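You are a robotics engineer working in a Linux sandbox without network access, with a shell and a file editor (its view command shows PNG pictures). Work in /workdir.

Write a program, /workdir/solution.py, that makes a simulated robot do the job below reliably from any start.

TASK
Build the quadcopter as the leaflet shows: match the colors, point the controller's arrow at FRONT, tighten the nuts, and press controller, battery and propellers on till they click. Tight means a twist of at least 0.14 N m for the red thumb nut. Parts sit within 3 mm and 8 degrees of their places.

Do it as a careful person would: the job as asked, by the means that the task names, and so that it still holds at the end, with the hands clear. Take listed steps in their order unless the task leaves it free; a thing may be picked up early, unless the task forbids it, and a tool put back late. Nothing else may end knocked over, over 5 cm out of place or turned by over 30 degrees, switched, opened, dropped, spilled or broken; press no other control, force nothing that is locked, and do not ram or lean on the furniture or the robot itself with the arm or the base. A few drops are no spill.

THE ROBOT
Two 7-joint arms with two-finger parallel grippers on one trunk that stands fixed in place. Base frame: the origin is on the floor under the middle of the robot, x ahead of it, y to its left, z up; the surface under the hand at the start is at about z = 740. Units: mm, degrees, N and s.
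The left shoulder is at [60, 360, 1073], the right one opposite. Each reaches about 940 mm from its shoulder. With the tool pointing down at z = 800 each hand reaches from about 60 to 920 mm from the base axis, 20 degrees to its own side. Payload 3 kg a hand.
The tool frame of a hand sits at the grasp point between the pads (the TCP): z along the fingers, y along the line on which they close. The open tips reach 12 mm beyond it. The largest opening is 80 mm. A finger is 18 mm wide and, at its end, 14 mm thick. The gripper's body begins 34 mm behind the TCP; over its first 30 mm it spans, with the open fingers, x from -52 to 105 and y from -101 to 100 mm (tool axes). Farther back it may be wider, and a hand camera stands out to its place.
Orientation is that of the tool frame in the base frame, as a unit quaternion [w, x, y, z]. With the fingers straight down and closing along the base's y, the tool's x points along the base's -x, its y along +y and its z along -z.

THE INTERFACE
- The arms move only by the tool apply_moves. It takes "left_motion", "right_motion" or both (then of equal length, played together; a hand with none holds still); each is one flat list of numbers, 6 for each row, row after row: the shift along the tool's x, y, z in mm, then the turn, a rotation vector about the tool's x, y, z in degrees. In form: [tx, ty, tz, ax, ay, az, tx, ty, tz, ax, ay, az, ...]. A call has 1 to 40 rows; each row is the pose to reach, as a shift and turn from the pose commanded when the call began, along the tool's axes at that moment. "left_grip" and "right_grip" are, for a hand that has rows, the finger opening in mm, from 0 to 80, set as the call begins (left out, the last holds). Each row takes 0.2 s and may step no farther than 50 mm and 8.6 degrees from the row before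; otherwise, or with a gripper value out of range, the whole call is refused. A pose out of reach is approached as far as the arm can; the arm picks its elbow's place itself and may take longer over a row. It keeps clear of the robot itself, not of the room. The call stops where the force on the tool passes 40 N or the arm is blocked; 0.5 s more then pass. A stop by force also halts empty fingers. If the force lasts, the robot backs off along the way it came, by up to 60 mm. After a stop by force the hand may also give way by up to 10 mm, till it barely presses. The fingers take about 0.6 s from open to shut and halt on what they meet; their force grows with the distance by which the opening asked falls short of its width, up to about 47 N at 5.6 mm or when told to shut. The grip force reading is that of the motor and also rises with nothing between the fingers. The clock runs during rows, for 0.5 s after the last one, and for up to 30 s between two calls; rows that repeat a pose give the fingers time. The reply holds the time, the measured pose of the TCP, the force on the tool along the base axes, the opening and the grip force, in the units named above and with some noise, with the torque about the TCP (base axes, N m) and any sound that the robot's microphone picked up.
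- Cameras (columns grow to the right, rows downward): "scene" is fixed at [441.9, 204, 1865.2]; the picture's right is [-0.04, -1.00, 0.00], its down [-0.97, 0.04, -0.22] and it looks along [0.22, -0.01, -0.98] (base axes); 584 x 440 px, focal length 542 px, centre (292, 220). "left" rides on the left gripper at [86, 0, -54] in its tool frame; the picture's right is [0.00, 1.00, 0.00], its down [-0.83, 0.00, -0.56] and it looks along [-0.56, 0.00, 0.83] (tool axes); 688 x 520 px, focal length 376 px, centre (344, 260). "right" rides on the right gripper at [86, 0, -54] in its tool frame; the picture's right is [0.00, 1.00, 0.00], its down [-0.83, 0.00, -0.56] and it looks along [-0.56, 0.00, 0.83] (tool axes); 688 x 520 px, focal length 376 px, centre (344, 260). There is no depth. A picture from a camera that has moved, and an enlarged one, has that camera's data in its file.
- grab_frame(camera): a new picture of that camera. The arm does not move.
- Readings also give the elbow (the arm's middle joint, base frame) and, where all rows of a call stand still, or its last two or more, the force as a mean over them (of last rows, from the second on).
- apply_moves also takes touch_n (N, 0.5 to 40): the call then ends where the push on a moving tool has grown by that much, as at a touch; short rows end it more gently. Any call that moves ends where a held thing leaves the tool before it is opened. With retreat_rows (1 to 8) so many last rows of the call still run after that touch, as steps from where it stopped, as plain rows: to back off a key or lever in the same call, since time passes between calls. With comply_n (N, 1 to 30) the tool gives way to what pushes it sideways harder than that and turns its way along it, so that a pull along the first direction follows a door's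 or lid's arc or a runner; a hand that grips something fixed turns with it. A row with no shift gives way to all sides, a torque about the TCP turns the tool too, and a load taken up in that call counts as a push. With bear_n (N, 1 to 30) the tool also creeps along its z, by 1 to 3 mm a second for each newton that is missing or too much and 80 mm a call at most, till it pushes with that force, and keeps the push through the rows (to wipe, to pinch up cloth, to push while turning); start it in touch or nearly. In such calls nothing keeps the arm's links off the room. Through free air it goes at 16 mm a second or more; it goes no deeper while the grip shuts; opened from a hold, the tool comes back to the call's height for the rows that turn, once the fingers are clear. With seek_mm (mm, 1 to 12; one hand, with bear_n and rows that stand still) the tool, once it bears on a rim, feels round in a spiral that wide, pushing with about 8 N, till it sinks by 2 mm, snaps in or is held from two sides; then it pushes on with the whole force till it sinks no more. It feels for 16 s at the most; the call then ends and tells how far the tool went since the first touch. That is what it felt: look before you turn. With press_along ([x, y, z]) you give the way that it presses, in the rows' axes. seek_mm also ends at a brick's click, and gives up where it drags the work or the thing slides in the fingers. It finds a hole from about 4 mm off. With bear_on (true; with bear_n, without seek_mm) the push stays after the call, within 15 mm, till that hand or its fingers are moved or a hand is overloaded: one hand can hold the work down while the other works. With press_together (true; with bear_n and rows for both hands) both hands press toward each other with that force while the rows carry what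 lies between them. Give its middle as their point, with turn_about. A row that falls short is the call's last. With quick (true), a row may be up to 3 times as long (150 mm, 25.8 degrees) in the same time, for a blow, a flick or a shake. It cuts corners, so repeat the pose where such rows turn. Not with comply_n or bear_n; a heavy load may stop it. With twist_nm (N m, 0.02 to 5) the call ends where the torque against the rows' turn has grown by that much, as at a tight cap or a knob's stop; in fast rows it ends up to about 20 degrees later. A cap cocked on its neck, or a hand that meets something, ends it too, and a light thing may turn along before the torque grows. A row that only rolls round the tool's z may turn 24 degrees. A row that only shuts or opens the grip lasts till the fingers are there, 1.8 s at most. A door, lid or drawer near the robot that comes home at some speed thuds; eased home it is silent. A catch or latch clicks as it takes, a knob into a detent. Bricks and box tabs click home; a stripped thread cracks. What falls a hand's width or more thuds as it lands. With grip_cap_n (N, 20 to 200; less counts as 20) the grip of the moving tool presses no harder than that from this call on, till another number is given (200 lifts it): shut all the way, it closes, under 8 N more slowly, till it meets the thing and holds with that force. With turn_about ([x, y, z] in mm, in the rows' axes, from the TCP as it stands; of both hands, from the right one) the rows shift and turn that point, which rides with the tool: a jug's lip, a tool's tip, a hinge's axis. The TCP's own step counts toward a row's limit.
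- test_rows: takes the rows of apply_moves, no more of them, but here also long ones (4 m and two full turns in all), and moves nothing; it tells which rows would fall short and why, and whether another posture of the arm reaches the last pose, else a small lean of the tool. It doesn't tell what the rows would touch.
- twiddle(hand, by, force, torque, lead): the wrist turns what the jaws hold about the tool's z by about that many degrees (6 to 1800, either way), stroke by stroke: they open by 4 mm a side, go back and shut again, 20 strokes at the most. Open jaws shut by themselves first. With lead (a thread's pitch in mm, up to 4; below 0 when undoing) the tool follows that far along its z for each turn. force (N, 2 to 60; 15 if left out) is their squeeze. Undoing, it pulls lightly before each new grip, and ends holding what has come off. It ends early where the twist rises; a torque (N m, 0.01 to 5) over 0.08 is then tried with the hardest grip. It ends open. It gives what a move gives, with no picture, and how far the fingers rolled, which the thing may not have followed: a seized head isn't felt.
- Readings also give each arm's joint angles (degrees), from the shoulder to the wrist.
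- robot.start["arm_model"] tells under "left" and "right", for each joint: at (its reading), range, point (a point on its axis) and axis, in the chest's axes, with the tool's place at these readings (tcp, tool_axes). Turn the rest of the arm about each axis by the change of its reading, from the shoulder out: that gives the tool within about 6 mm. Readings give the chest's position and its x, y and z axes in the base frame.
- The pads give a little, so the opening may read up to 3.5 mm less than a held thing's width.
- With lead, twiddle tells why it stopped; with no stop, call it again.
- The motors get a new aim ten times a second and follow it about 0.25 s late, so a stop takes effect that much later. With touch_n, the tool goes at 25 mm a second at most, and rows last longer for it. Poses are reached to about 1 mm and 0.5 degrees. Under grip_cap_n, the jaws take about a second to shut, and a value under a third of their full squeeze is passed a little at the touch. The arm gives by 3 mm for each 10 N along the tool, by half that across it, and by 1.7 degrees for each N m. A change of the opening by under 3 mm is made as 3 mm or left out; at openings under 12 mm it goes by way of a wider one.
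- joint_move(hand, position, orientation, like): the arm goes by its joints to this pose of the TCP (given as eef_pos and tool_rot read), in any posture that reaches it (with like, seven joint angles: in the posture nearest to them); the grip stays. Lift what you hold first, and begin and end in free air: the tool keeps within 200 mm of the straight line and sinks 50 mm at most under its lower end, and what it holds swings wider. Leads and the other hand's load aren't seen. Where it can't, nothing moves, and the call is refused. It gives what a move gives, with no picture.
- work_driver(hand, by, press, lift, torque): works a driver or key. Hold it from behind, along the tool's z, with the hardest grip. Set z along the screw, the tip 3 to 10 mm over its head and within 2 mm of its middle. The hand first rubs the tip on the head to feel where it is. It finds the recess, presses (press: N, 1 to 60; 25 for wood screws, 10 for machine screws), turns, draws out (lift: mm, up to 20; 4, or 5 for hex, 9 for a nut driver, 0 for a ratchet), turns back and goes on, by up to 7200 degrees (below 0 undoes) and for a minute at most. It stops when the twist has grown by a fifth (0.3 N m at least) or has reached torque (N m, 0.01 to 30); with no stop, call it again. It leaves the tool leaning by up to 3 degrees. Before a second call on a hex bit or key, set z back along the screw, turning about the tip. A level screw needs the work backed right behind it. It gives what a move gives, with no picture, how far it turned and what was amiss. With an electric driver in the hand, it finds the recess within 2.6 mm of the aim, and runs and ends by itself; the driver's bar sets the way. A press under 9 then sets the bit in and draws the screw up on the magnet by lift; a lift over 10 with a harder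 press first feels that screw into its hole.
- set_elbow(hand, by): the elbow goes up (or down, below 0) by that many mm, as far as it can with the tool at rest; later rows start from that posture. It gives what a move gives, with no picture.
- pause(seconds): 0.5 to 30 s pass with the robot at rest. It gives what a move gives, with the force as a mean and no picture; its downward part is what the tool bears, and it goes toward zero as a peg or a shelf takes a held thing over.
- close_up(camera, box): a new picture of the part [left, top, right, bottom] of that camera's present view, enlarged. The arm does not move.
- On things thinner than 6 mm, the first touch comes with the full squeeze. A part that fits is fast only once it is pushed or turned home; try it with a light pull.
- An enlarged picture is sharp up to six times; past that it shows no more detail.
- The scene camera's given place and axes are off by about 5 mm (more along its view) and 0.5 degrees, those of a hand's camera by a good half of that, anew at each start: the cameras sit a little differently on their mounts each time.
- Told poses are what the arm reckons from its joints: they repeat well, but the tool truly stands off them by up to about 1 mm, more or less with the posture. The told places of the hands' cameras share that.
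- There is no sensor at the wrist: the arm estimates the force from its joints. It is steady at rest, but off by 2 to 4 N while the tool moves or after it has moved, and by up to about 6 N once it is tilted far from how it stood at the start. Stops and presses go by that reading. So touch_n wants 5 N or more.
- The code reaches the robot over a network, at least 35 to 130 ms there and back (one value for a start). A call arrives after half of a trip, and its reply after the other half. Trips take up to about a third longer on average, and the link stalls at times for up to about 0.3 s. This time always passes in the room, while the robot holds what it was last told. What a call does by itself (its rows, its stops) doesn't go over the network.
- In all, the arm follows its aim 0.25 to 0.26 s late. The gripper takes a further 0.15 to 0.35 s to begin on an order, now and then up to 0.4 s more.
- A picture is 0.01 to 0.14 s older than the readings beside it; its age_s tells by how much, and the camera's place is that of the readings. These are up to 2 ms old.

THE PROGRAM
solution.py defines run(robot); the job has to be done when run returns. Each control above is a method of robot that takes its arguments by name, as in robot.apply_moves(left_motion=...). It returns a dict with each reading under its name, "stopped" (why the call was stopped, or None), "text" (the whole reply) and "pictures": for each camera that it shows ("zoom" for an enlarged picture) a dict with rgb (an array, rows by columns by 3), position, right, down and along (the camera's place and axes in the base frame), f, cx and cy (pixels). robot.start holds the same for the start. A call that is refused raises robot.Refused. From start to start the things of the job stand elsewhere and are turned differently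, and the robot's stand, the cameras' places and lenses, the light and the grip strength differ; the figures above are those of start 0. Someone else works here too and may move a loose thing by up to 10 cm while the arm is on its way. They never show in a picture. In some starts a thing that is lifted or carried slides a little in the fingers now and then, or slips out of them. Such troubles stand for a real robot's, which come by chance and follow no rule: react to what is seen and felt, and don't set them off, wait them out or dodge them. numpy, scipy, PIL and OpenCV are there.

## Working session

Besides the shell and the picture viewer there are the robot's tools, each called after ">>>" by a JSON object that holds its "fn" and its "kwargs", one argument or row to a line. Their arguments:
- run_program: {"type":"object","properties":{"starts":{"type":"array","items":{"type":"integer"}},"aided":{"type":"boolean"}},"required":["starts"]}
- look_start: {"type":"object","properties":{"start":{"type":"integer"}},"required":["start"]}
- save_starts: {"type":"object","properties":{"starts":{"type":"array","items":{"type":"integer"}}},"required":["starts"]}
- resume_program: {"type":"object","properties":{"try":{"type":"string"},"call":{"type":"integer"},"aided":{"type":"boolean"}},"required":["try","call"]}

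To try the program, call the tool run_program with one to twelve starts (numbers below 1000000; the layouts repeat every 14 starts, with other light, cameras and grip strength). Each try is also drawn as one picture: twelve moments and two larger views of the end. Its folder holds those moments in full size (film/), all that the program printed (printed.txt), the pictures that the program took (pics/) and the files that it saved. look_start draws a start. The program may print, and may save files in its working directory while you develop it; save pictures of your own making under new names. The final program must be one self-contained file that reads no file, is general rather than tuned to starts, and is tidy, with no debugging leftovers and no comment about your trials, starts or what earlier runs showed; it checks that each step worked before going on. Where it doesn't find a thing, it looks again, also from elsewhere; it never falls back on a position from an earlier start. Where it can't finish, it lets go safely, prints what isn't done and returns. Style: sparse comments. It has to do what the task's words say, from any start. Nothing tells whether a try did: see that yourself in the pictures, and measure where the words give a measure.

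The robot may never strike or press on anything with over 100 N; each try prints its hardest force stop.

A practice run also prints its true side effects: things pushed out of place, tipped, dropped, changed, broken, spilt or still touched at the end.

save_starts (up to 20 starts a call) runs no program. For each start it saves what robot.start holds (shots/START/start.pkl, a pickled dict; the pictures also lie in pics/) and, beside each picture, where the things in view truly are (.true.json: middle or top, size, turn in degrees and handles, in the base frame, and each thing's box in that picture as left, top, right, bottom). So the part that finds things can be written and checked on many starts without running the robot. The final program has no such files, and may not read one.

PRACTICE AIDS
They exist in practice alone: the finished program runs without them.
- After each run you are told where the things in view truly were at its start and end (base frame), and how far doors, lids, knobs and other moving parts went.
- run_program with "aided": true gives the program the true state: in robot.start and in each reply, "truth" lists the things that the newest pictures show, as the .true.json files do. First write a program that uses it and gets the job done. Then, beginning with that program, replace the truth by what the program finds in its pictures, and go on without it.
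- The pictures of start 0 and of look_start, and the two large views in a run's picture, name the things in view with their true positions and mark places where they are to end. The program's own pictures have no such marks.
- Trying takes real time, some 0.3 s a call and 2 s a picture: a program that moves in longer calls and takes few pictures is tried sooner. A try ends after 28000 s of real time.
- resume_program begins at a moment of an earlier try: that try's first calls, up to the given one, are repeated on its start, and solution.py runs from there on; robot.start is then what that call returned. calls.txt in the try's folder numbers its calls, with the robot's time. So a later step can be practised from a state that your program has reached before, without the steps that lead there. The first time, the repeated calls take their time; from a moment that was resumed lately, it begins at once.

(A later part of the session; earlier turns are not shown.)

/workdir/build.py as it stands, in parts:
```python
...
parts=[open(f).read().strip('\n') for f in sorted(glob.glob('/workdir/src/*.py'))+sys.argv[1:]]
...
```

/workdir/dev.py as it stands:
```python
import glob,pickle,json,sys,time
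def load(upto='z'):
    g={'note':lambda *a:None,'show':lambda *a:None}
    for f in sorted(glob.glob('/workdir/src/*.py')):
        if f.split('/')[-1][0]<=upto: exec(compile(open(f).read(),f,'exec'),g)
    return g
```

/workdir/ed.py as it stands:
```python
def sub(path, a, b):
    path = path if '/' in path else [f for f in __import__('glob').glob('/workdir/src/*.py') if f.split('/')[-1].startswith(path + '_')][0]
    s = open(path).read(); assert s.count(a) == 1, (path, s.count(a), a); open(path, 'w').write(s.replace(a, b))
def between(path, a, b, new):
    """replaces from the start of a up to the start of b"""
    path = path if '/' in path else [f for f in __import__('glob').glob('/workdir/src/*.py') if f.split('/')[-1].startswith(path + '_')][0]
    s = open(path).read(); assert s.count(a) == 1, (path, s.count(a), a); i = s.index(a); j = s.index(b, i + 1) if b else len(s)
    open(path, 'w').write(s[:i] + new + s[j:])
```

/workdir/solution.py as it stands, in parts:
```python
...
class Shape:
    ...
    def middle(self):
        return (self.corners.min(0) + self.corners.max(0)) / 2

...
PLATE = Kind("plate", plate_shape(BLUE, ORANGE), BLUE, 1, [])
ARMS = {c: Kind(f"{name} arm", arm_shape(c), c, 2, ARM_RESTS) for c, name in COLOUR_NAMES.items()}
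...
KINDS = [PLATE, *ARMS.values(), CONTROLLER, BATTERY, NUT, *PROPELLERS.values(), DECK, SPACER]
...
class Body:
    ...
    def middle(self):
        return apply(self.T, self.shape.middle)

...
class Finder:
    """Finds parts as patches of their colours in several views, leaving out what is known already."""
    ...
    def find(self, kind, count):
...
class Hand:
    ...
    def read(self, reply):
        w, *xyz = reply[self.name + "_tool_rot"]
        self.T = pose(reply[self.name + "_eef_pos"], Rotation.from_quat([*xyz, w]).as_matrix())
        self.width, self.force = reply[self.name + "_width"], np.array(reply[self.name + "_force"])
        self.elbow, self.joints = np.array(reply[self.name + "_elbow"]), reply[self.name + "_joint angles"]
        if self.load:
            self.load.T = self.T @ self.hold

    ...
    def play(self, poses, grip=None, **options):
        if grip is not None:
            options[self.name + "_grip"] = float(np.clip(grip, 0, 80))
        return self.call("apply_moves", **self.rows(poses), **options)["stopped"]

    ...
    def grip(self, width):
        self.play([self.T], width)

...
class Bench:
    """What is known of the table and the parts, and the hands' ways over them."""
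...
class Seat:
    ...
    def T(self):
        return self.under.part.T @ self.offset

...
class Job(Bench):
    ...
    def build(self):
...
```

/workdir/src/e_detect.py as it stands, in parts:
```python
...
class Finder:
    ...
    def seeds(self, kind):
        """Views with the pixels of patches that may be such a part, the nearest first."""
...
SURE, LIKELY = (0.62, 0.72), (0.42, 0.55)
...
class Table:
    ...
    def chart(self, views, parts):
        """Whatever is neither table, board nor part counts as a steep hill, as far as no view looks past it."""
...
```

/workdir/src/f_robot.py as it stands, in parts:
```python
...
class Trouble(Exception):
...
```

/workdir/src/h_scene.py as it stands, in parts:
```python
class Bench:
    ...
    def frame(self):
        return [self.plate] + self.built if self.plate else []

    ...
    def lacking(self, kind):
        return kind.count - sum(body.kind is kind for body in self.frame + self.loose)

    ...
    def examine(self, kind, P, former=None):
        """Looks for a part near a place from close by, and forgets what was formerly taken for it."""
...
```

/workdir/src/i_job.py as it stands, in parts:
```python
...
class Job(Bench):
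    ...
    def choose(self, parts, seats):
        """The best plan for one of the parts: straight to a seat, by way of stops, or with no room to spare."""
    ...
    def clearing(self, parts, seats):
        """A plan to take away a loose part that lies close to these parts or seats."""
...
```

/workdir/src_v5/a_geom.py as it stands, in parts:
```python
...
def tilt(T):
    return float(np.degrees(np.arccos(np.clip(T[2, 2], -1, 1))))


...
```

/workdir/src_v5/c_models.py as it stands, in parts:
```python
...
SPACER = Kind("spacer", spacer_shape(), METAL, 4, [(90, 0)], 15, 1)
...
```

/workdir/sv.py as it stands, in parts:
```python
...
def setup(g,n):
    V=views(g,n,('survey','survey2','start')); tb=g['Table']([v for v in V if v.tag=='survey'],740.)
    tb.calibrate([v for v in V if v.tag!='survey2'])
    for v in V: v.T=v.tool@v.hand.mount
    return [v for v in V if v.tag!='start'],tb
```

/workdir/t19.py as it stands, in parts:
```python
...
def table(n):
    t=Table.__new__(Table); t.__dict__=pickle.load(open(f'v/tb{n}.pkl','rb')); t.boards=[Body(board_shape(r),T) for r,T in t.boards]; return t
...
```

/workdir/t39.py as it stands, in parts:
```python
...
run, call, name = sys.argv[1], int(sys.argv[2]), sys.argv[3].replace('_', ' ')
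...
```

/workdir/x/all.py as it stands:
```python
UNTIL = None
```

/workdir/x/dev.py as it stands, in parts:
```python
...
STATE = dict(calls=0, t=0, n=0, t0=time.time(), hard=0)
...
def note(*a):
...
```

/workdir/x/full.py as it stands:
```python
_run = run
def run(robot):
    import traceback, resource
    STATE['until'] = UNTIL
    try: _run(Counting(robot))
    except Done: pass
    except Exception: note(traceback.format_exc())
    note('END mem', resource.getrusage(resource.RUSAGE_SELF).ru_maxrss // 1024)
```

```bash
cd /workdir && python3 - <<'E'
from ed import *
between('h', '''            places = [P for *_, P in finder.seeds(kind)]''', '''        note('survey',''', '''            places = []
            for *_, P in finder.seeds(kind) if self.lacking(kind) else []:
                places += [P] * all(np.linalg.norm(P - Q) > 80 for Q in places)
            for P in places[:3] + [plate.middle for plate in self.frame[:1]]:
                if self.lacking(kind):
                    self.examine(kind, P)
                    self.table.chart(wide, self.frame + self.loose)
''')
between('i', '''        for part in parts:
            if part.quality < SURE[part.kind is SPACER] and not part.examined:''', '''        note('plan',''', '''        if not parts:
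            raise Trouble(f"no {seats[0].kind.name} was found")
        unsure = [part for part in parts if not part.examined]
        doubtful = [part for part in unsure if part.quality < SURE[part.kind is SPACER] or tilt(part.T) > 150]
        plan = None if doubtful else self.choose(parts, seats)
        if unsure and not plan:
            part = (doubtful + unsure)[0]
            return self.examine(part.kind, part.middle, part)
        plan = plan or self.clearing(parts, seats)
        if not plan:
            raise Trouble(f"no way was found to take the {parts[0].kind.name}")
''')
E
sed -n '/def carry/,/def move_plate/p' src/i_job.py; (python3 t13.py 0 0 1 2 3 4 5 6 > o1.txt 2>&1 & python3 t13.py 0 7 8 9 10 11 12 13 > o2.txt 2>&1; wait); cat o1.txt o2.txt
```

```text
    def carry(self, seats):
        """Brings one part to an empty seat, or to where it can be taken better."""
        parts = [part for part in self.loose if any(seat.kind is part.kind for seat in seats)]
        if not parts:
            raise Trouble(f"no {seats[0].kind.name} was found")
        unsure = [part for part in parts if not part.examined]
        doubtful = [part for part in unsure if part.quality < SURE[part.kind is SPACER] or tilt(part.T) > 150]
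        plan = None if doubtful else self.choose(parts, seats)
        if unsure and not plan:
            part = (doubtful + unsure)[0]
            return self.examine(part.kind, part.middle, part)
        plan = plan or self.clearing(parts, seats)
        if not plan:
            raise Trouble(f"no way was found to take the {parts[0].kind.name}")
        note('plan', plan.part.kind.name, plan.hand.name, round(plan.cost, 1), plan.final, plan.part.middle.round(), round(tilt(plan.start)), plan.width, 'tilts', round(180 - tilt(plan.start @ plan.grip)), round(180 - tilt(plan.goal @ plan.grip)))
        if not self.pick(plan, seats):
            return
        if plan.final:
            self.mount(plan.hand, min(seats, key=lambda seat: distance(seat.T, plan.goal)))
            self.detours = 0
        else:
            self.put(plan.hand, plan.goal)
            self.detours += 1
            self.shunned += [plan] * (self.detours > 3)

    def move_plate(self):
0 79 plate 0.90/1/0 | blue arm 0.77/1/0 0.79/1/0 | orange a 0.80/1/0 0.74/1/0 | controll 0.95/?0 | battery 0.93/?0 | nut 0.72/2/0 0.81/2/0 0.72/2/0 0.68/?0 | blue pro 0.91/?0 0.95/1/0 | orange p 0.96/1/0 0.92/1/0 | deck 0.92/1/0 | spacer 0.95/1/0 0.90/1/0 0.79/1/0 1.00/1/0
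1 69 plate 0.91/1/0 | blue arm 0.83/1/0 0.78/1/0 | orange a 0.66/1/0 0.71/1/-1 | controll 0.90/?0 | battery 0.95/?0 | nut 0.67/1/0 0.68/1/0 0.70/?0 0.68/1/0 | blue pro 0.88/2/0 0.92/?0 | orange p 0.84/1/0 0.85/1/0 | deck 0.88/1/0 | spacer 0.95/1/0 0.97/1/0 0.92/1/0 0.99/1/0
2 74 plate 0.86/1/0 | blue arm 0.77/1/0 0.77/1/0 | orange a 0.72/1/0 0.77/1/1 | controll 0.89/?0 | battery 0.99/?0 | nut 0.74/1/0 0.74/1/0 0.72/?0 0.72/2/0 | blue pro 0.92/?0 0.93/1/0 | orange p 0.94/1/0 0.89/2/0 | deck 0.91/1/0 | spacer 1.00/0/0 0.96/0/0 0.97/1/0 0.97/1/0
3 78 plate 0.87/1/0 | blue arm 0.80/1/0 0.75/1/0 | orange a 0.70/1/0 0.56/1/0 | controll 0.89/?0 | battery 0.97/?0 | nut 0.77/1/0 0.82/1/0 0.81/1/0 0.86/?0 | blue pro 0.89/?0 0.89/1/0 | orange p 0.74/1/0 0.77/2/0 | deck 0.92/0/0 | spacer 0.78/6/90 0.98/1/0 0.96/1/0 0.97/1/0
4 58 plate 0.87/2/0 | blue arm 0.80/3/1 0.80/3/-0 | orange a 0.67/2/0 0.67/2/0 | controll 0.90/?0 | battery 0.99/?0 | nut 0.84/1/0 0.85/1/0 0.82/1/0 0.84/?0 | blue pro 0.86/?0 0.85/2/0 | orange p 0.78/2/0 0.80/2/0 | deck 0.84/1/0 | spacer 0.98/2/0 0.97/2/0 0.93/2/0 0.90/2/0
5 87 plate 0.86/1/0 | blue arm 0.79/1/0 0.73/1/0 | orange a 0.66/2/0 0.52/1/0 | controll 0.83/?0 | battery 0.94/?0 | nut 0.70/1/0 0.69/1/0 0.70/?0 0.69/1/0 | blue pro 0.88/2/0 0.89/?0 | orange p 0.71/1/0 0.74/1/0 | deck 0.90/1/0 | spacer 0.93/2/0 0.96/2/0 0.89/2/0 0.94/1/0
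6 66 plate 0.81/1/0 | blue arm 0.77/1/-2 0.67/1/0 | orange a 0.72/1/-1 0.55/2/-0 | controll 0.79/?0 | battery 0.97/?0 | nut 0.72/1/0 0.77/1/0 0.76/?0 0.74/1/0 | blue pro 0.89/2/0 0.86/?0 | orange p 0.76/2/0 0.78/2/0 | deck 0.86/1/0 | spacer 0.86/1/0 0.89/1/0 0.83/1/0 0.96/1/0
7 117 plate 0.87/1/0 | blue arm 0.76/0/0 0.72/1/0 | orange a 0.70/0/0 0.73/1/1 | controll 0.84/?0 | battery 0.93/?0 | nut 0.69/2/0 0.81/1/0 0.75/?0 0.77/1/0 | blue pro 0.78/?0 0.77/2/0 | orange p 0.64/1/0 0.76/1/-0 | deck 0.91/1/0 | spacer 0.91/1/0 0.92/1/0 0.99/1/0 0.70/1/0
8 80 plate 0.81/0/0 | blue arm 0.77/1/0 0.69/1/1 | orange a 0.67/1/0 0.60/1/1 | controll 0.84/?0 | battery 1.02/?0 | nut 0.72/2/0 0.73/?0 0.75/2/0 0.76/1/0 | blue pro 0.91/1/0 0.87/?0 | orange p 0.85/2/0 0.86/1/0 | deck 0.84/1/0 | spacer 0.95/0/0 0.98/0/0 1.00/0/0 0.96/1/0
9 75 plate 0.86/3/0 | blue arm 0.80/3/0 0.74/2/1 | orange a 0.68/4/0 0.75/3/-1 | controll 0.89/?0 | battery 0.97/?0 | nut 0.83/1/0 0.74/1/0 0.79/?0 0.79/1/0 | blue pro 0.65/?88 0.92/1/0 | orange p 0.79/1/0 0.83/1/0 | deck 0.97/0/0 | spacer 1.00/3/0 0.93/3/0 0.89/3/0 0.88/5/-0
10 79 plate 0.88/1/0 | blue arm 0.77/2/0 0.73/1/1 | orange a 0.73/1/-0 0.67/1/1 | controll 0.92/?0 | battery 0.88/?0 | nut 0.76/0/0 0.77/?0 0.76/1/0 0.75/1/0 | blue pro 0.91/1/0 0.90/?0 | orange p 0.72/1/0 0.72/1/0 | deck 0.90/0/0 | spacer 1.00/0/0 0.93/1/0 0.92/0/0 0.99/1/0
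11 93 plate 0.85/0/0 | blue arm 0.76/1/0 0.70/1/0 | orange a 0.76/1/6 0.58/1/1 | controll 0.89/?0 | battery 0.95/?0 | nut 0.83/1/0 0.84/1/0 0.79/1/0 0.80/?0 | blue pro 0.89/1/0 0.64/?89 | orange p 0.78/1/0 0.85/1/0 | deck 0.91/1/0 | spacer 0.91/1/0 0.90/1/0 0.90/1/0 0.86/1/0
12 62 plate 0.91/0/0 | blue arm 0.81/0/0 0.78/0/0 | orange a 0.84/2/-1 0.79/1/-0 | controll 0.83/?0 | battery 0.89/?0 | nut 0.82/1/0 0.80/1/0 0.81/1/0 0.80/?0 | blue pro 0.93/?0 0.92/1/0 | orange p 0.81/1/0 0.85/1/0 | deck 0.85/1/0 | spacer 0.83/1/0 0.99/1/0 0.87/0/0 0.90/0/0
13 41 plate 0.83/1/0 | blue arm 0.83/1/0 0.76/1/0 | orange a 0.62/1/0 0.80/1/-1 | controll 0.86/?0 | battery 0.96/?0 | nut 0.86/1/0 0.84/0/0 0.85/1/0 0.90/?0 | blue pro 0.94/?0 0.94/1/0 | orange p 0.89/1/0 0.88/1/0 | deck 0.94/1/0 | spacer 0.93/1/0 0.96/1/0 0.97/1/0 1.01/1/0
```

```bash
cd /workdir && python3 - <<'E'
from ed import *
sub('i', "or tilt(part.T) > 150]", "or tilt(part.T) > 60]")
E
cat > x/stress.py <<'E'
import random
_rng = random.Random()
_follow = Hand.follow
def follow(self, poses, grip=None):
    poses = list(poses)
    if self.load and len(poses) > 12 and STATE.get('armed') is self.load:
        STATE['armed'] = None
        k = _rng.randrange(3, min(len(poses), 38) - 3)
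        _follow(self, poses[:k], grip)
        lost, self.load = self.load, None
        note('DROP', lost.kind.name, self.T[:3, 3])
        self.play(poses[k:k + 3], self.width + 8)
        self.grip(0)
        raise Trouble(f"the {lost.kind.name} slipped out of the fingers (dev)")
    _follow(self, poses, grip)
Hand.follow = follow
_pick = Job.pick
def pick(self, plan, seats=()):
    ok = _pick(self, plan, seats)
    p = 0.15 if plan.part.kind in (PLATE, *ARMS.values()) else 0.3
    STATE['armed'] = plan.part if ok and plan.final and _rng.random() < p else None
    return ok
Job.pick = pick
def tighten(self, seats):
    for seat in seats: seat.done = True
Job.tighten = tighten
_survey = Bench.survey
def survey(self):
    _survey(self)
    note('  loose', [(b.kind.name[:8], b.middle.round().astype(int).tolist(), round(tilt(b.T))) for b in self.loose if tilt(b.T) > 20 or b.middle[2] > 775])
Bench.survey = survey
E
sed -i "s/^        STATE\['step'\].*$/        pass/" x/dev.py
cat > t41.py <<'E'
import dev,sv,resource
g=dev.load();globals().update(g)
V,tb=sv.setup(g,4); print(len(V), resource.getrusage(resource.RUSAGE_SELF).ru_maxrss // 1024)
F=Finder(V,tb,[]); B=[b for k in KINDS for b in F.find(k,k.count)]
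print(resource.getrusage(resource.RUSAGE_SELF).ru_maxrss // 1024)
tb.chart([v for v in V if v.tag=='survey'],B)
print(resource.getrusage(resource.RUSAGE_SELF).ru_maxrss // 1024, [v.rgb.shape for v in V][::3], V[0].rgb.dtype)
E
python3 t41.py; python3 build.py x/dev.py x/stress.py x/full.py x/all.py; python3 -c "import ast;ast.parse(open('/workdir/solution.py').read())"
```

```text
12 173
267
267 [(520, 688, 3), (520, 688, 3), (520, 688, 3), (520, 688, 3)] float32
```

>>> {"fn": "run_program", "kwargs": {
  "starts": [98,100,101,102,103,104,105,106,108,110],
  "aided": true
}}

```text
start 98: the program ran to its end; ended at 914 s after 512 calls; force stops 0; side effects: quad arm on the floor; picture: runs/029_start98/film.png
truly, at the start (base frame, mm): quadcopter belly plate middle [681.0, 82.0, 773.0], turned -47.0 degrees; orange motor arm middle [667.0, 586.0, 763.0], turned 41.0 degrees; deck spacer middle [677.0, 394.0, 758.0], turned 132.0 degrees; blue motor arm middle [768.0, 464.0, 777.0], turned 0.0 degrees; deck spacer middle [818.0, 499.0, 758.0], turned -89.0 degrees; orange motor arm middle [825.0, 306.0, 758.0], turned 83.0 degrees; deck spacer middle [678.0, 449.0, 758.0], turned -27.0 degrees; blue motor arm middle [768.0, 406.0, 777.0], turned 0.0 degrees; deck spacer middle [611.0, 441.0, 758.0], turned 149.0 degrees; battery deck middle [643.0, -93.0, 754.0], turned -109.0 degrees; orange propeller middle [762.0, -155.0, 757.0], turned -2.0 degrees; red thumb nut middle [655.0, -241.0, 758.0], turned -92.0 degrees; blue propeller middle [764.0, -97.0, 757.0], turned -2.0 degrees; red thumb nut middle [653.0, -291.0, 758.0], turned -92.0 degrees; orange propeller middle [760.0, -213.0, 757.0], turned -2.0 degrees; red thumb nut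 middle [601.0, -239.0, 758.0], turned -92.0 degrees
truly, at the end (base frame, mm): quadcopter belly plate middle [640.0, 64.0, 773.0], turned -90.0 degrees; orange motor arm middle [692.0, 11.0, 770.0], turned -45.0 degrees; deck spacer middle [677.0, 394.0, 758.0], turned 132.0 degrees; blue motor arm middle [693.0, 115.0, 770.0], turned 44.0 degrees; deck spacer middle [818.0, 499.0, 758.0], turned -89.0 degrees; orange motor arm middle [533.0, 37.0, 13.0], turned 99.0 degrees; deck spacer middle [678.0, 449.0, 758.0], turned -27.0 degrees; blue motor arm middle [589.0, 10.0, 770.0], turned -132.0 degrees; deck spacer middle [611.0, 441.0, 758.0], turned 149.0 degrees; battery deck middle [643.0, -93.0, 754.0], turned -109.0 degrees; red thumb nut middle [655.0, -241.0, 758.0], turned -92.0 degrees; red thumb nut middle [653.0, -291.0, 758.0], turned -92.0 degrees; orange propeller middle [760.0, -213.0, 757.0], turned -2.0 degrees; red thumb nut middle [601.0, -239.0, 758.0], turned -92.0 degrees; blue propeller middle [758.0, -271.0, 757.0], turned -2.0 degrees; red thumb nut middle [600.0, -306.0, 758.0], turned 71.0 degrees
Trouble: the orange arm slipped out of the fingers (dev)
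Trouble: the orange arm is not where it was
Trouble: no orange arm was found
Trouble: no orange arm was found
Trouble: no orange arm was found
Trouble: no orange arm was found
Trouble: no orange arm was found
Not done: orange arm, controller, spacer, spacer, spacer, spacer, deck, nut, nut, nut, nut, battery, blue propeller, orange propeller, blue propeller, orange propeller

start 100: the program ran to its end; ended at 1656 s after 911 calls; force stops 0; side effects: quad arm on the floor; picture: runs/029_start100/film.png
truly, at the start (base frame, mm): quadcopter belly plate middle [800.0, 131.0, 773.0], turned -79.0 degrees; orange motor arm middle [805.0, 635.0, 760.0], turned -64.0 degrees; deck spacer middle [736.0, 530.0, 758.0], turned -18.0 degrees; blue motor arm middle [818.0, 464.0, 777.0], turned 0.0 degrees; deck spacer middle [699.0, 591.0, 750.0], turned 98.0 degrees; orange motor arm middle [857.0, 333.0, 763.0], turned -1.0 degrees; deck spacer middle [713.0, 486.0, 758.0], turned 167.0 degrees; blue motor arm middle [818.0, 406.0, 777.0], turned 0.0 degrees; deck spacer middle [723.0, 430.0, 758.0], turned -67.0 degrees; battery deck middle [669.0, -68.0, 754.0], turned 8.0 degrees; orange propeller middle [830.0, -158.0, 757.0], turned -7.0 degrees; red thumb nut middle [715.0, -233.0, 758.0], turned -97.0 degrees; blue propeller middle [837.0, -101.0, 757.0], turned -7.0 degrees; red thumb nut middle [697.0, -301.0, 758.0], turned -117.0 degrees; orange propeller middle [822.0, -216.0, 757.0], turned -7.0 degrees; red thumb nut middle [662.0, -226.0, 758.0], turned -97.0 degrees
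truly, at the end (base frame, mm): quadcopter belly plate middle [691.0, 63.0, 773.0], turned -90.0 degrees; orange motor arm middle [743.0, 12.0, 770.0], turned -44.0 degrees; deck spacer middle [736.0, 530.0, 758.0], turned -18.0 degrees; deck spacer middle [699.0, 591.0, 750.0], turned 98.0 degrees; orange motor arm middle [639.0, 114.0, 770.0], turned 135.0 degrees; deck spacer middle [713.0, 486.0, 758.0], turned 167.0 degrees; blue motor arm middle [639.0, 11.0, 770.0], turned -135.0 degrees; deck spacer middle [723.0, 430.0, 758.0], turned -67.0 degrees; battery deck middle [669.0, -68.0, 754.0], turned 8.0 degrees; orange propeller middle [830.0, -158.0, 757.0], turned -7.0 degrees; red thumb nut middle [715.0, -233.0, 758.0], turned -97.0 degrees; blue propeller middle [837.0, -101.0, 757.0], turned -7.0 degrees; red thumb nut middle [697.0, -301.0, 758.0], turned -117.0 degrees; orange propeller middle [822.0, -216.0, 757.0], turned -7.0 degrees; red thumb nut middle [662.0, -226.0, 758.0], turned -97.0 degrees; blue propeller middle [815.0, -273.0, 757.0], turned -7.0 degrees
Trouble: the blue arm slipped out of the fingers (dev)
Trouble: the orange arm slipped out of the fingers (dev)
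Trouble: the orange arm slipped out of the fingers (dev)
Trouble: the orange arm slipped out of the fingers (dev)
Trouble: no blue arm was found
Trouble: no blue arm was found
Trouble: no blue arm was found
Trouble: no blue arm was found
Trouble: no blue arm was found
Trouble: no blue arm was found
Trouble: no blue arm was found
Not done: blue arm, controller, spacer, spacer, spacer, spacer, deck, nut, nut, nut, nut, battery, blue propeller, orange propeller, blue propeller, orange propeller

start 101: the program ran to its end; ended at 1381 s after 768 calls; force stops 0; side effects: none; picture: runs/029_start101/film.png
truly, at the start (base frame, mm): quadcopter belly plate middle [746.0, 103.0, 773.0], turned -179.0 degrees; orange motor arm middle [827.0, 509.0, 763.0], turned 99.0 degrees; deck spacer middle [646.0, 413.0, 758.0], turned 88.0 degrees; blue motor arm middle [768.0, 414.0, 777.0], turned 0.0 degrees; deck spacer middle [687.0, 387.0, 758.0], turned -33.0 degrees; orange motor arm middle [854.0, 268.0, 760.0], turned -127.0 degrees; deck spacer middle [671.0, 529.0, 750.0], turned 78.0 degrees; blue motor arm middle [768.0, 356.0, 777.0], turned 0.0 degrees; deck spacer middle [613.0, 485.0, 758.0], turned -33.0 degrees; battery deck middle [635.0, -160.0, 754.0], turned -88.0 degrees; orange propeller middle [767.0, -207.0, 757.0], turned 2.0 degrees; red thumb nut middle [665.0, -299.0, 758.0], turned -88.0 degrees; blue propeller middle [765.0, -149.0, 757.0], turned 2.0 degrees; red thumb nut middle [667.0, -349.0, 758.0], turned -88.0 degrees; orange propeller middle [768.0, -265.0, 757.0], turned 2.0 degrees; red thumb nut middle [611.0, -301.0, 758.0], turned -88.0 degrees
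truly, at the end (base frame, mm): quadcopter belly plate middle [641.0, 15.0, 773.0], turned -89.0 degrees; orange motor arm middle [589.0, 67.0, 770.0], turned 136.0 degrees; deck spacer middle [674.0, -17.0, 782.0], turned 133.0 degrees; blue motor arm middle [589.0, -37.0, 770.0], turned -137.0 degrees; orange motor arm middle [694.0, -37.0, 770.0], turned -44.0 degrees; deck spacer middle [610.0, -18.0, 782.0], turned 42.0 degrees; blue motor arm middle [692.0, 67.0, 770.0], turned 46.0 degrees; deck spacer middle [673.0, 46.0, 782.0], turned -174.0 degrees; battery deck middle [635.0, -160.0, 754.0], turned -88.0 degrees; orange propeller middle [767.0, -207.0, 757.0], turned 2.0 degrees; red thumb nut middle [665.0, -299.0, 758.0], turned -88.0 degrees; blue propeller middle [765.0, -149.0, 757.0], turned 2.0 degrees; red thumb nut middle [667.0, -349.0, 758.0], turned -88.0 degrees; orange propeller middle [768.0, -265.0, 757.0], turned 2.0 degrees; red thumb nut middle [611.0, -301.0, 758.0], turned -88.0 degrees; blue propeller middle [770.0, -323.0, 757.0], turned 2.0 degrees
Trouble: the plate slipped out of the fingers (dev)
Trouble: the spacer slipped out of the fingers (dev)
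Trouble: the spacer is not in the fingers as it should be
Trouble: no way was found to take the spacer
Trouble: no way was found to take the spacer
Trouble: no way was found to take the spacer
Trouble: no way was found to take the spacer
Trouble: no way was found to take the spacer
Trouble: no spacer was found
Trouble: no spacer was found
Not done: spacer, deck, nut, nut, nut, nut, battery, blue propeller, orange propeller, blue propeller, orange propeller

start 102: the program ran to its end; ended at 1805 s after 928 calls; force stops 0; side effects: quad arm on the floor; picture: runs/029_start102/film.png
truly, at the start (base frame, mm): quadcopter belly plate middle [694.0, 144.0, 773.0], turned 141.0 degrees; orange motor arm middle [761.0, 465.0, 777.0], turned -2.0 degrees; deck spacer middle [696.0, 540.0, 750.0], turned -30.0 degrees; blue motor arm middle [638.0, 357.0, 768.0], turned 178.0 degrees; deck spacer middle [799.0, 551.0, 750.0], turned 160.0 degrees; orange motor arm middle [867.0, 343.0, 760.0], turned 109.0 degrees; deck spacer middle [833.0, 546.0, 750.0], turned -75.0 degrees; blue motor arm middle [579.0, 518.0, 758.0], turned -73.0 degrees; deck spacer middle [675.0, 466.0, 758.0], turned 58.0 degrees; battery deck middle [653.0, -159.0, 754.0], turned -87.0 degrees; orange propeller middle [785.0, -203.0, 757.0], turned 3.0 degrees; red thumb nut middle [686.0, -297.0, 758.0], turned -87.0 degrees; blue propeller middle [782.0, -145.0, 757.0], turned 3.0 degrees; red thumb nut middle [704.0, -343.0, 758.0], turned 24.0 degrees; orange propeller middle [788.0, -261.0, 757.0], turned 3.0 degrees; red thumb nut middle [632.0, -300.0, 758.0], turned -87.0 degrees
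truly, at the end (base frame, mm): quadcopter belly plate middle [631.0, 14.0, 773.0], turned -89.0 degrees; orange motor arm middle [683.0, -36.0, 770.0], turned -45.0 degrees; deck spacer middle [696.0, 540.0, 750.0], turned -30.0 degrees; blue motor arm middle [682.0, 67.0, 770.0], turned 46.0 degrees; deck spacer middle [799.0, 551.0, 750.0], turned 160.0 degrees; orange motor arm middle [569.0, -815.0, 13.0], turned -82.0 degrees; deck spacer middle [833.0, 546.0, 750.0], turned -75.0 degrees; blue motor arm middle [580.0, -39.0, 770.0], turned -134.0 degrees; deck spacer middle [675.0, 466.0, 758.0], turned 58.0 degrees; battery deck middle [653.0, -159.0, 754.0], turned -87.0 degrees; orange propeller middle [785.0, -203.0, 757.0], turned 3.0 degrees; red thumb nut middle [686.0, -297.0, 758.0], turned -87.0 degrees; blue propeller middle [782.0, -145.0, 757.0], turned 3.0 degrees; red thumb nut middle [704.0, -343.0, 758.0], turned 24.0 degrees; orange propeller middle [788.0, -261.0, 757.0], turned 3.0 degrees; red thumb nut middle [632.0, -300.0, 758.0], turned -87.0 degrees
Trouble: the blue arm slipped out of the fingers
Trouble: the orange arm slipped out of the fingers
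Trouble: the orange arm slipped out of the fingers (dev)
Trouble: the orange arm is not where it was
Trouble: the orange arm is not where it was
Trouble: no way was found to take the orange arm
Trouble: the orange arm is not where it was
Trouble: the orange arm is not where it was
Trouble: no orange arm was found
Trouble: no orange arm was found
Trouble: the orange arm is not where it was
Trouble: no orange arm was found
Not done: orange arm, controller, spacer, spacer, spacer, spacer, deck, nut, nut, nut, nut, battery, blue propeller, orange propeller, blue propeller, orange propeller

start 103: the program ran to its end; ended at 1541 s after 1002 calls; force stops 0; side effects: quad battery on the floor; picture: runs/029_start103/film.png
truly, at the start (base frame, mm): quadcopter belly plate middle [694.0, -29.0, 773.0], turned -175.0 degrees; orange motor arm middle [772.0, 366.0, 777.0], turned -1.0 degrees; deck spacer middle [777.0, 443.0, 750.0], turned -151.0 degrees; blue motor arm middle [771.0, 308.0, 777.0], turned -1.0 degrees; deck spacer middle [611.0, 340.0, 758.0], turned 122.0 degrees; orange motor arm middle [739.0, 155.0, 768.0], turned 0.0 degrees; deck spacer middle [651.0, 364.0, 758.0], turned -108.0 degrees; blue motor arm middle [770.0, 250.0, 777.0], turned -1.0 degrees; deck spacer middle [759.0, 407.0, 758.0], turned 125.0 degrees; battery deck middle [646.0, -265.0, 754.0], turned -87.0 degrees; orange propeller middle [778.0, -309.0, 757.0], turned 3.0 degrees; red thumb nut middle [679.0, -403.0, 758.0], turned -87.0 degrees; blue propeller middle [775.0, -251.0, 757.0], turned 3.0 degrees; red thumb nut middle [680.0, -443.0, 758.0], turned -162.0 degrees; orange propeller middle [781.0, -367.0, 757.0], turned 3.0 degrees;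 red thumb nut middle [625.0, -406.0, 758.0], turned -87.0 degrees
truly, at the end (base frame, mm): 
Trouble: the blue arm slipped out of the fingers
Trouble: the left hand was stopped: it fell short
Trouble: the left hand was stopped: it fell short
Trouble: the nut slipped out of the fingers (dev)
Trouble: the battery slipped out of the fingers (dev)
Trouble: no battery was found
Trouble: no battery was found
Trouble: no battery was found
Trouble: no battery was found
Trouble: no battery was found
Trouble: the left hand does not reach its goal
Not done: battery, blue propeller, orange propeller, blue propeller, orange propeller

start 104: the program ran to its end; ended at 1848 s after 1070 calls; force stops 0; side effects: none; picture: runs/029_start104/film.png
truly, at the start (base frame, mm): quadcopter belly plate middle [713.0, 95.0, 773.0], turned 4.0 degrees; orange motor arm middle [716.0, 574.0, 775.0], turned 108.0 degrees; deck spacer middle [614.0, 507.0, 758.0], turned 179.0 degrees; blue motor arm middle [774.0, 600.0, 758.0], turned -99.0 degrees; deck spacer middle [609.0, 443.0, 758.0], turned -25.0 degrees; orange motor arm middle [750.0, 224.0, 753.0], turned 165.0 degrees; deck spacer middle [844.0, 474.0, 758.0], turned 51.0 degrees; blue motor arm middle [768.0, 406.0, 777.0], turned 0.0 degrees; deck spacer middle [641.0, 592.0, 750.0], turned -76.0 degrees; battery deck middle [638.0, -106.0, 754.0], turned -81.0 degrees; orange propeller middle [774.0, -136.0, 757.0], turned 9.0 degrees; red thumb nut middle [685.0, -240.0, 758.0], turned -81.0 degrees; blue propeller middle [765.0, -79.0, 757.0], turned 9.0 degrees; red thumb nut middle [690.0, -306.0, 758.0], turned -21.0 degrees; orange propeller middle [783.0, -193.0, 757.0],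 turned 9.0 degrees; red thumb nut middle [632.0, -248.0, 758.0], turned -81.0 degrees
truly, at the end (base frame, mm): quadcopter belly plate middle [641.0, 78.0, 773.0], turned -91.0 degrees; orange motor arm middle [590.0, 131.0, 770.0], turned 134.0 degrees; deck spacer middle [610.0, 111.0, 782.0], turned 89.0 degrees; blue motor arm middle [589.0, 27.0, 770.0], turned -136.0 degrees; deck spacer middle [609.0, 47.0, 782.0], turned -82.0 degrees; orange motor arm middle [693.0, 26.0, 770.0], turned -45.0 degrees; deck spacer middle [673.0, 46.0, 782.0], turned -146.0 degrees; blue motor arm middle [693.0, 130.0, 770.0], turned 46.0 degrees; deck spacer middle [674.0, 109.0, 782.0], turned -128.0 degrees; battery deck middle [643.0, 73.0, 811.0], turned 95.0 degrees; orange propeller middle [773.0, -136.0, 757.0], turned 11.0 degrees; red thumb nut middle [685.0, -240.0, 758.0], turned -81.0 degrees; blue propeller middle [765.0, -79.0, 757.0], turned 86.0 degrees; red thumb nut middle [690.0, -306.0, 758.0], turned -21.0 degrees; orange propeller middle [783.0, -193.0, 757.0], turned 9.0 degrees; red thumb nut middle [632.0, -248.0, 758.0], turned -81.0 degrees
Trouble: the blue arm slipped out of the fingers (dev)
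Trouble: the orange arm slipped out of the fingers
Trouble: the orange arm slipped out of the fingers (dev)
Trouble: the orange arm slipped out of the fingers (dev)
Trouble: the controller slipped out of the fingers (dev)
Trouble: the deck slipped out of the fingers (dev)
Trouble: no way was found to take the deck
Trouble: no deck was found
Trouble: the right hand does not reach its goal
Trouble: no way was found to take the deck
Trouble: no deck was found
Trouble: the right hand does not reach its goal
Not done: deck, nut, nut, nut, nut, battery, blue propeller, orange propeller, blue propeller, orange propeller

start 105: the program ran to its end; ended at 2668 s after 1536 calls; force stops 0; side effects: none; picture: runs/029_start105/film.png
truly, at the start (base frame, mm): quadcopter belly plate middle [664.0, -97.0, 773.0], turned -139.0 degrees; orange motor arm middle [778.0, 316.0, 777.0], turned -3.0 degrees; deck spacer middle [562.0, 300.0, 750.0], turned -163.0 degrees; blue motor arm middle [776.0, 258.0, 777.0], turned -3.0 degrees; deck spacer middle [680.0, 211.0, 758.0], turned 84.0 degrees; orange motor arm middle [806.0, 30.0, 753.0], turned -1.0 degrees; deck spacer middle [694.0, 398.0, 750.0], turned -53.0 degrees; blue motor arm middle [806.0, 185.0, 766.0], turned 174.0 degrees; deck spacer middle [765.0, 396.0, 750.0], turned -126.0 degrees; battery deck middle [662.0, -318.0, 754.0], turned -87.0 degrees; orange propeller middle [794.0, -363.0, 757.0], turned 3.0 degrees; red thumb nut middle [694.0, -457.0, 758.0], turned -87.0 degrees; blue propeller middle [791.0, -305.0, 757.0], turned 3.0 degrees; red thumb nut middle [697.0, -507.0, 758.0], turned -87.0 degrees; orange propeller middle [790.0, -409.0, 755.0], turned 14.0 degrees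; red thumb nut middle [640.0, -459.0, 758.0], turned -87.0 degrees
truly, at the end (base frame, mm): quadcopter belly plate middle [653.0, -14.0, 773.0], turned -91.0 degrees; orange motor arm middle [704.0, -68.0, 770.0], turned -47.0 degrees; deck spacer middle [621.0, -46.0, 782.0], turned -46.0 degrees; blue motor arm middle [706.0, 37.0, 770.0], turned 44.0 degrees; deck spacer middle [686.0, 17.0, 782.0], turned 92.0 degrees; orange motor arm middle [601.0, 38.0, 770.0], turned 136.0 degrees; blue motor arm middle [601.0, -66.0, 770.0], turned -136.0 degrees; deck spacer middle [622.0, 18.0, 782.0], turned -130.0 degrees; battery deck middle [654.0, -14.0, 798.0], turned 89.0 degrees; orange propeller middle [732.0, -98.0, 799.0], turned -48.0 degrees; red thumb nut middle [685.0, -46.0, 811.0], turned -43.0 degrees; blue propeller middle [571.0, -95.0, 799.0], turned 44.0 degrees; red thumb nut middle [686.0, 18.0, 811.0], turned 76.0 degrees; orange propeller middle [571.0, 67.0, 799.0], turned -42.0 degrees; red thumb nut middle [621.0, -46.0, 811.0], turned 165.0 degrees; blue propeller middle [744.0, 14.0, 749.0], turned 39.0 degrees
Trouble: the spacer slipped out of the fingers (dev)
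Trouble: the spacer slipped out of the fingers (dev)
Trouble: the spacer slipped out of the fingers (dev)
Trouble: the spacer slipped out of the fingers (dev)
Trouble: the spacer slipped out of the fingers (dev)
Trouble: the nut slipped out of the fingers (dev)
Trouble: the blue propeller slipped out of the fingers (dev)
Trouble: the orange propeller slipped out of the fingers (dev)
Trouble: no way was found to take the blue propeller
Trouble: no way was found to take the blue propeller
Trouble: no way was found to take the blue propeller
Trouble: no way was found to take the blue propeller
Trouble: no way was found to take the blue propeller
Trouble: no way was found to take the blue propeller
Trouble: no way was found to take the blue propeller
Not done: blue propeller

start 106: the program ran to its end; ended at 881 s after 501 calls; force stops 0; side effects: none; picture: runs/029_start106/film.png
truly, at the start (base frame, mm): quadcopter belly plate middle [818.0, 161.0, 773.0], turned -92.0 degrees; orange motor arm middle [723.0, 588.0, 760.0], turned 166.0 degrees; deck spacer middle [695.0, 537.0, 758.0], turned -90.0 degrees; blue motor arm middle [877.0, 563.0, 763.0], turned 101.0 degrees; deck spacer middle [721.0, 493.0, 758.0], turned 114.0 degrees; orange motor arm middle [847.0, 259.0, 760.0], turned 146.0 degrees; deck spacer middle [684.0, 419.0, 758.0], turned 110.0 degrees; blue motor arm middle [805.0, 450.0, 777.0], turned 5.0 degrees; deck spacer middle [663.0, 478.0, 758.0], turned 118.0 degrees; battery deck middle [698.0, -99.0, 754.0], turned -85.0 degrees; orange propeller middle [832.0, -139.0, 757.0], turned 5.0 degrees; red thumb nut middle [754.0, -245.0, 758.0], turned 46.0 degrees; blue propeller middle [827.0, -81.0, 757.0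], turned 5.0 degrees; red thumb nut middle [740.0, -286.0, 758.0], turned -85.0 degrees; orange propeller middle [837.0, -196.0, 757.0], turned 5.0 degrees; red thumb nut middle [682.0, -241.0, 758.0], turned -85.0 degrees
truly, at the end (base frame, mm): quadcopter belly plate middle [680.0, 79.0, 773.0], turned -90.0 degrees; orange motor arm middle [628.0, 131.0, 770.0], turned 135.0 degrees; deck spacer middle [695.0, 537.0, 758.0], turned -90.0 degrees; blue motor arm middle [569.0, 277.0, 748.0], turned -28.0 degrees; deck spacer middle [721.0, 493.0, 758.0], turned 114.0 degrees; orange motor arm middle [733.0, 27.0, 770.0], turned -45.0 degrees; deck spacer middle [684.0, 419.0, 758.0], turned 110.0 degrees; blue motor arm middle [628.0, 27.0, 770.0], turned -134.0 degrees; deck spacer middle [663.0, 478.0, 758.0], turned 118.0 degrees; battery deck middle [698.0, -99.0, 754.0], turned -85.0 degrees; red thumb nut middle [754.0, -245.0, 758.0], turned 46.0 degrees; red thumb nut middle [740.0, -286.0, 758.0], turned -85.0 degrees; orange propeller middle [837.0, -196.0, 757.0], turned 5.0 degrees; blue propeller middle [842.0, -254.0, 757.0], turned 5.0 degrees; red thumb nut middle [686.0, -290.0, 758.0], turned -85.0 degrees; green flight controller middle [695.0, 343.0, 754.0], turned 0.0 degrees
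Trouble: the blue arm slipped out of the fingers (dev)
Trouble: no blue arm was found
Trouble: no blue arm was found
Trouble: no blue arm was found
Trouble: no blue arm was found
Trouble: no blue arm was found
Trouble: no blue arm was found
Not done: blue arm, controller, spacer, spacer, spacer, spacer, deck, nut, nut, nut, nut, battery, blue propeller, orange propeller, blue propeller, orange propeller

start 108: the program ran to its end; ended at 2336 s after 1449 calls; force stops 0; side effects: none; picture: runs/029_start108/film.png
truly, at the start (base frame, mm): quadcopter belly plate middle [745.0, -13.0, 773.0], turned -58.0 degrees; orange motor arm middle [741.0, 419.0, 763.0], turned 69.0 degrees; deck spacer middle [870.0, 443.0, 750.0], turned -178.0 degrees; blue motor arm middle [789.0, 263.0, 777.0], turned 78.0 degrees; deck spacer middle [866.0, 345.0, 758.0], turned 150.0 degrees; orange motor arm middle [800.0, 99.0, 753.0], turned 21.0 degrees; deck spacer middle [729.0, 312.0, 758.0], turned 113.0 degrees; blue motor arm middle [630.0, 223.0, 759.0], turned -13.0 degrees; deck spacer middle [685.0, 385.0, 758.0], turned -44.0 degrees; battery deck middle [655.0, -233.0, 754.0], turned 127.0 degrees; orange propeller middle [826.0, -283.0, 757.0], turned 5.0 degrees; red thumb nut middle [730.0, -381.0, 758.0], turned -85.0 degrees; blue propeller middle [821.0, -226.0, 757.0], turned 5.0 degrees; red thumb nut middle [752.0, -421.0, 758.0], turned 76.0 degrees; orange propeller middle [831.0, -341.0, 757.0], turned 5.0 degrees; red thumb nut middle [676.0, -386.0, 758.0], turned -85.0 degrees
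truly, at the end (base frame, mm): quadcopter belly plate middle [693.0, -14.0, 773.0], turned -90.0 degrees; orange motor arm middle [641.0, 38.0, 770.0], turned 134.0 degrees; blue motor arm middle [642.0, -67.0, 770.0], turned -133.0 degrees; orange motor arm middle [744.0, -67.0, 770.0], turned -47.0 degrees; deck spacer middle [724.0, 18.0, 782.0], turned -27.0 degrees; blue motor arm middle [745.0, 38.0, 770.0], turned 45.0 degrees; deck spacer middle [660.0, 18.0, 782.0], turned 42.0 degrees; battery deck middle [693.0, -14.0, 798.0], turned 90.0 degrees; orange propeller middle [772.0, -97.0, 799.0], turned -47.0 degrees; red thumb nut middle [725.0, 18.0, 811.0], turned 139.0 degrees; blue propeller middle [614.0, -98.0, 799.0], turned 46.0 degrees; red thumb nut middle [661.0, 18.0, 811.0], turned -74.0 degrees; orange propeller middle [612.0, 68.0, 799.0], turned 134.0 degrees; red thumb nut middle [725.0, -46.0, 811.0], turned -6.0 degrees; blue propeller middle [775.0, 67.0, 799.0], turned 45.0 degrees; red thumb nut middle [661.0, -46.0, 811.0], turned 117.0 degrees
Trouble: the spacer slipped out of the fingers (dev)
Trouble: the spacer slipped out of the fingers (dev)
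Trouble: the spacer slipped out of the fingers (dev)
Trouble: the spacer slipped out of the fingers (dev)
Trouble: the nut slipped out of the fingers (dev)
Trouble: the nut slipped out of the fingers (dev)
Trouble: the nut slipped out of the fingers (dev)
Trouble: the orange propeller slipped out of the fingers (dev)
Trouble: the orange propeller slipped out of the fingers
Trouble: the orange propeller slipped out of the fingers (dev)
Trouble: the orange propeller slipped out of the fingers (dev)
The quadcopter is built.

start 110: the program ran to its end; ended at 2713 s after 1327 calls; force stops 0; side effects: none; picture: runs/029_start110/film.png
truly, at the start (base frame, mm): quadcopter belly plate middle [708.0, -30.0, 773.0], turned 119.0 degrees; orange motor arm middle [767.0, 483.0, 758.0], turned -99.0 degrees; deck spacer middle [830.0, 454.0, 758.0], turned 78.0 degrees; blue motor arm middle [767.0, 364.0, 777.0], turned 0.0 degrees; deck spacer middle [698.0, 464.0, 758.0], turned 117.0 degrees; orange motor arm middle [692.0, 214.0, 758.0], turned -64.0 degrees; deck spacer middle [712.0, 424.0, 758.0], turned -167.0 degrees; blue motor arm middle [767.0, 306.0, 777.0], turned 0.0 degrees; deck spacer middle [610.0, 473.0, 750.0], turned -19.0 degrees; battery deck middle [629.0, -203.0, 754.0], turned 25.0 degrees; orange propeller middle [796.0, -257.0, 757.0], turned 2.0 degrees; red thumb nut middle [695.0, -350.0, 758.0], turned -88.0 degrees; blue propeller middle [794.0, -199.0, 757.0], turned 2.0 degrees; red thumb nut middle [692.0, -409.0, 758.0], turned 4.0 degrees; orange propeller middle [798.0, -315.0, 757.0], turned 2.0 degrees; red thumb nut middle [642.0, -352.0, 758.0], turned -88.0 degrees
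truly, at the end (base frame, mm): quadcopter belly plate middle [640.0, 0.0, 773.0], turned -90.0 degrees; orange motor arm middle [692.0, -52.0, 770.0], turned -44.0 degrees; deck spacer middle [701.0, 54.0, 747.0], turned -4.0 degrees; blue motor arm middle [691.0, 52.0, 770.0], turned 46.0 degrees; deck spacer middle [672.0, 32.0, 782.0], turned 155.0 degrees; orange motor arm middle [588.0, 51.0, 770.0], turned 135.0 degrees; deck spacer middle [608.0, 31.0, 782.0], turned 139.0 degrees; blue motor arm middle [589.0, -53.0, 770.0], turned -135.0 degrees; deck spacer middle [672.0, -32.0, 782.0], turned 25.0 degrees; battery deck middle [629.0, -203.0, 754.0], turned 25.0 degrees; orange propeller middle [796.0, -257.0, 757.0], turned 2.0 degrees; red thumb nut middle [695.0, -350.0, 758.0], turned -88.0 degrees; blue propeller middle [794.0, -199.0, 757.0], turned 2.0 degrees; red thumb nut middle [692.0, -409.0, 758.0], turned 4.0 degrees; orange propeller middle [798.0, -315.0, 757.0], turned 2.0 degrees; red thumb nut middle [642.0, -352.0, 758.0], turned -88.0 degrees
Trouble: the blue arm slipped out of the fingers (dev)
Trouble: the orange arm slipped out of the fingers (dev)
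Trouble: the controller slipped out of the fingers (dev)
Trouble: the spacer slipped out of the fingers (dev)
Trouble: the spacer slipped out of the fingers (dev)
Trouble: no way was found to take the spacer
Trouble: the spacer is not where it was
Trouble: no way was found to take the spacer
Trouble: no spacer was found
Trouble: no way was found to take the spacer
Trouble: the spacer is not where it was
Trouble: no way was found to take the spacer
Trouble: no spacer was found
Trouble: no way was found to take the spacer
Not done: spacer, deck, nut, nut, nut, nut, battery, blue propeller, orange propeller, blue propeller, orange propeller
```

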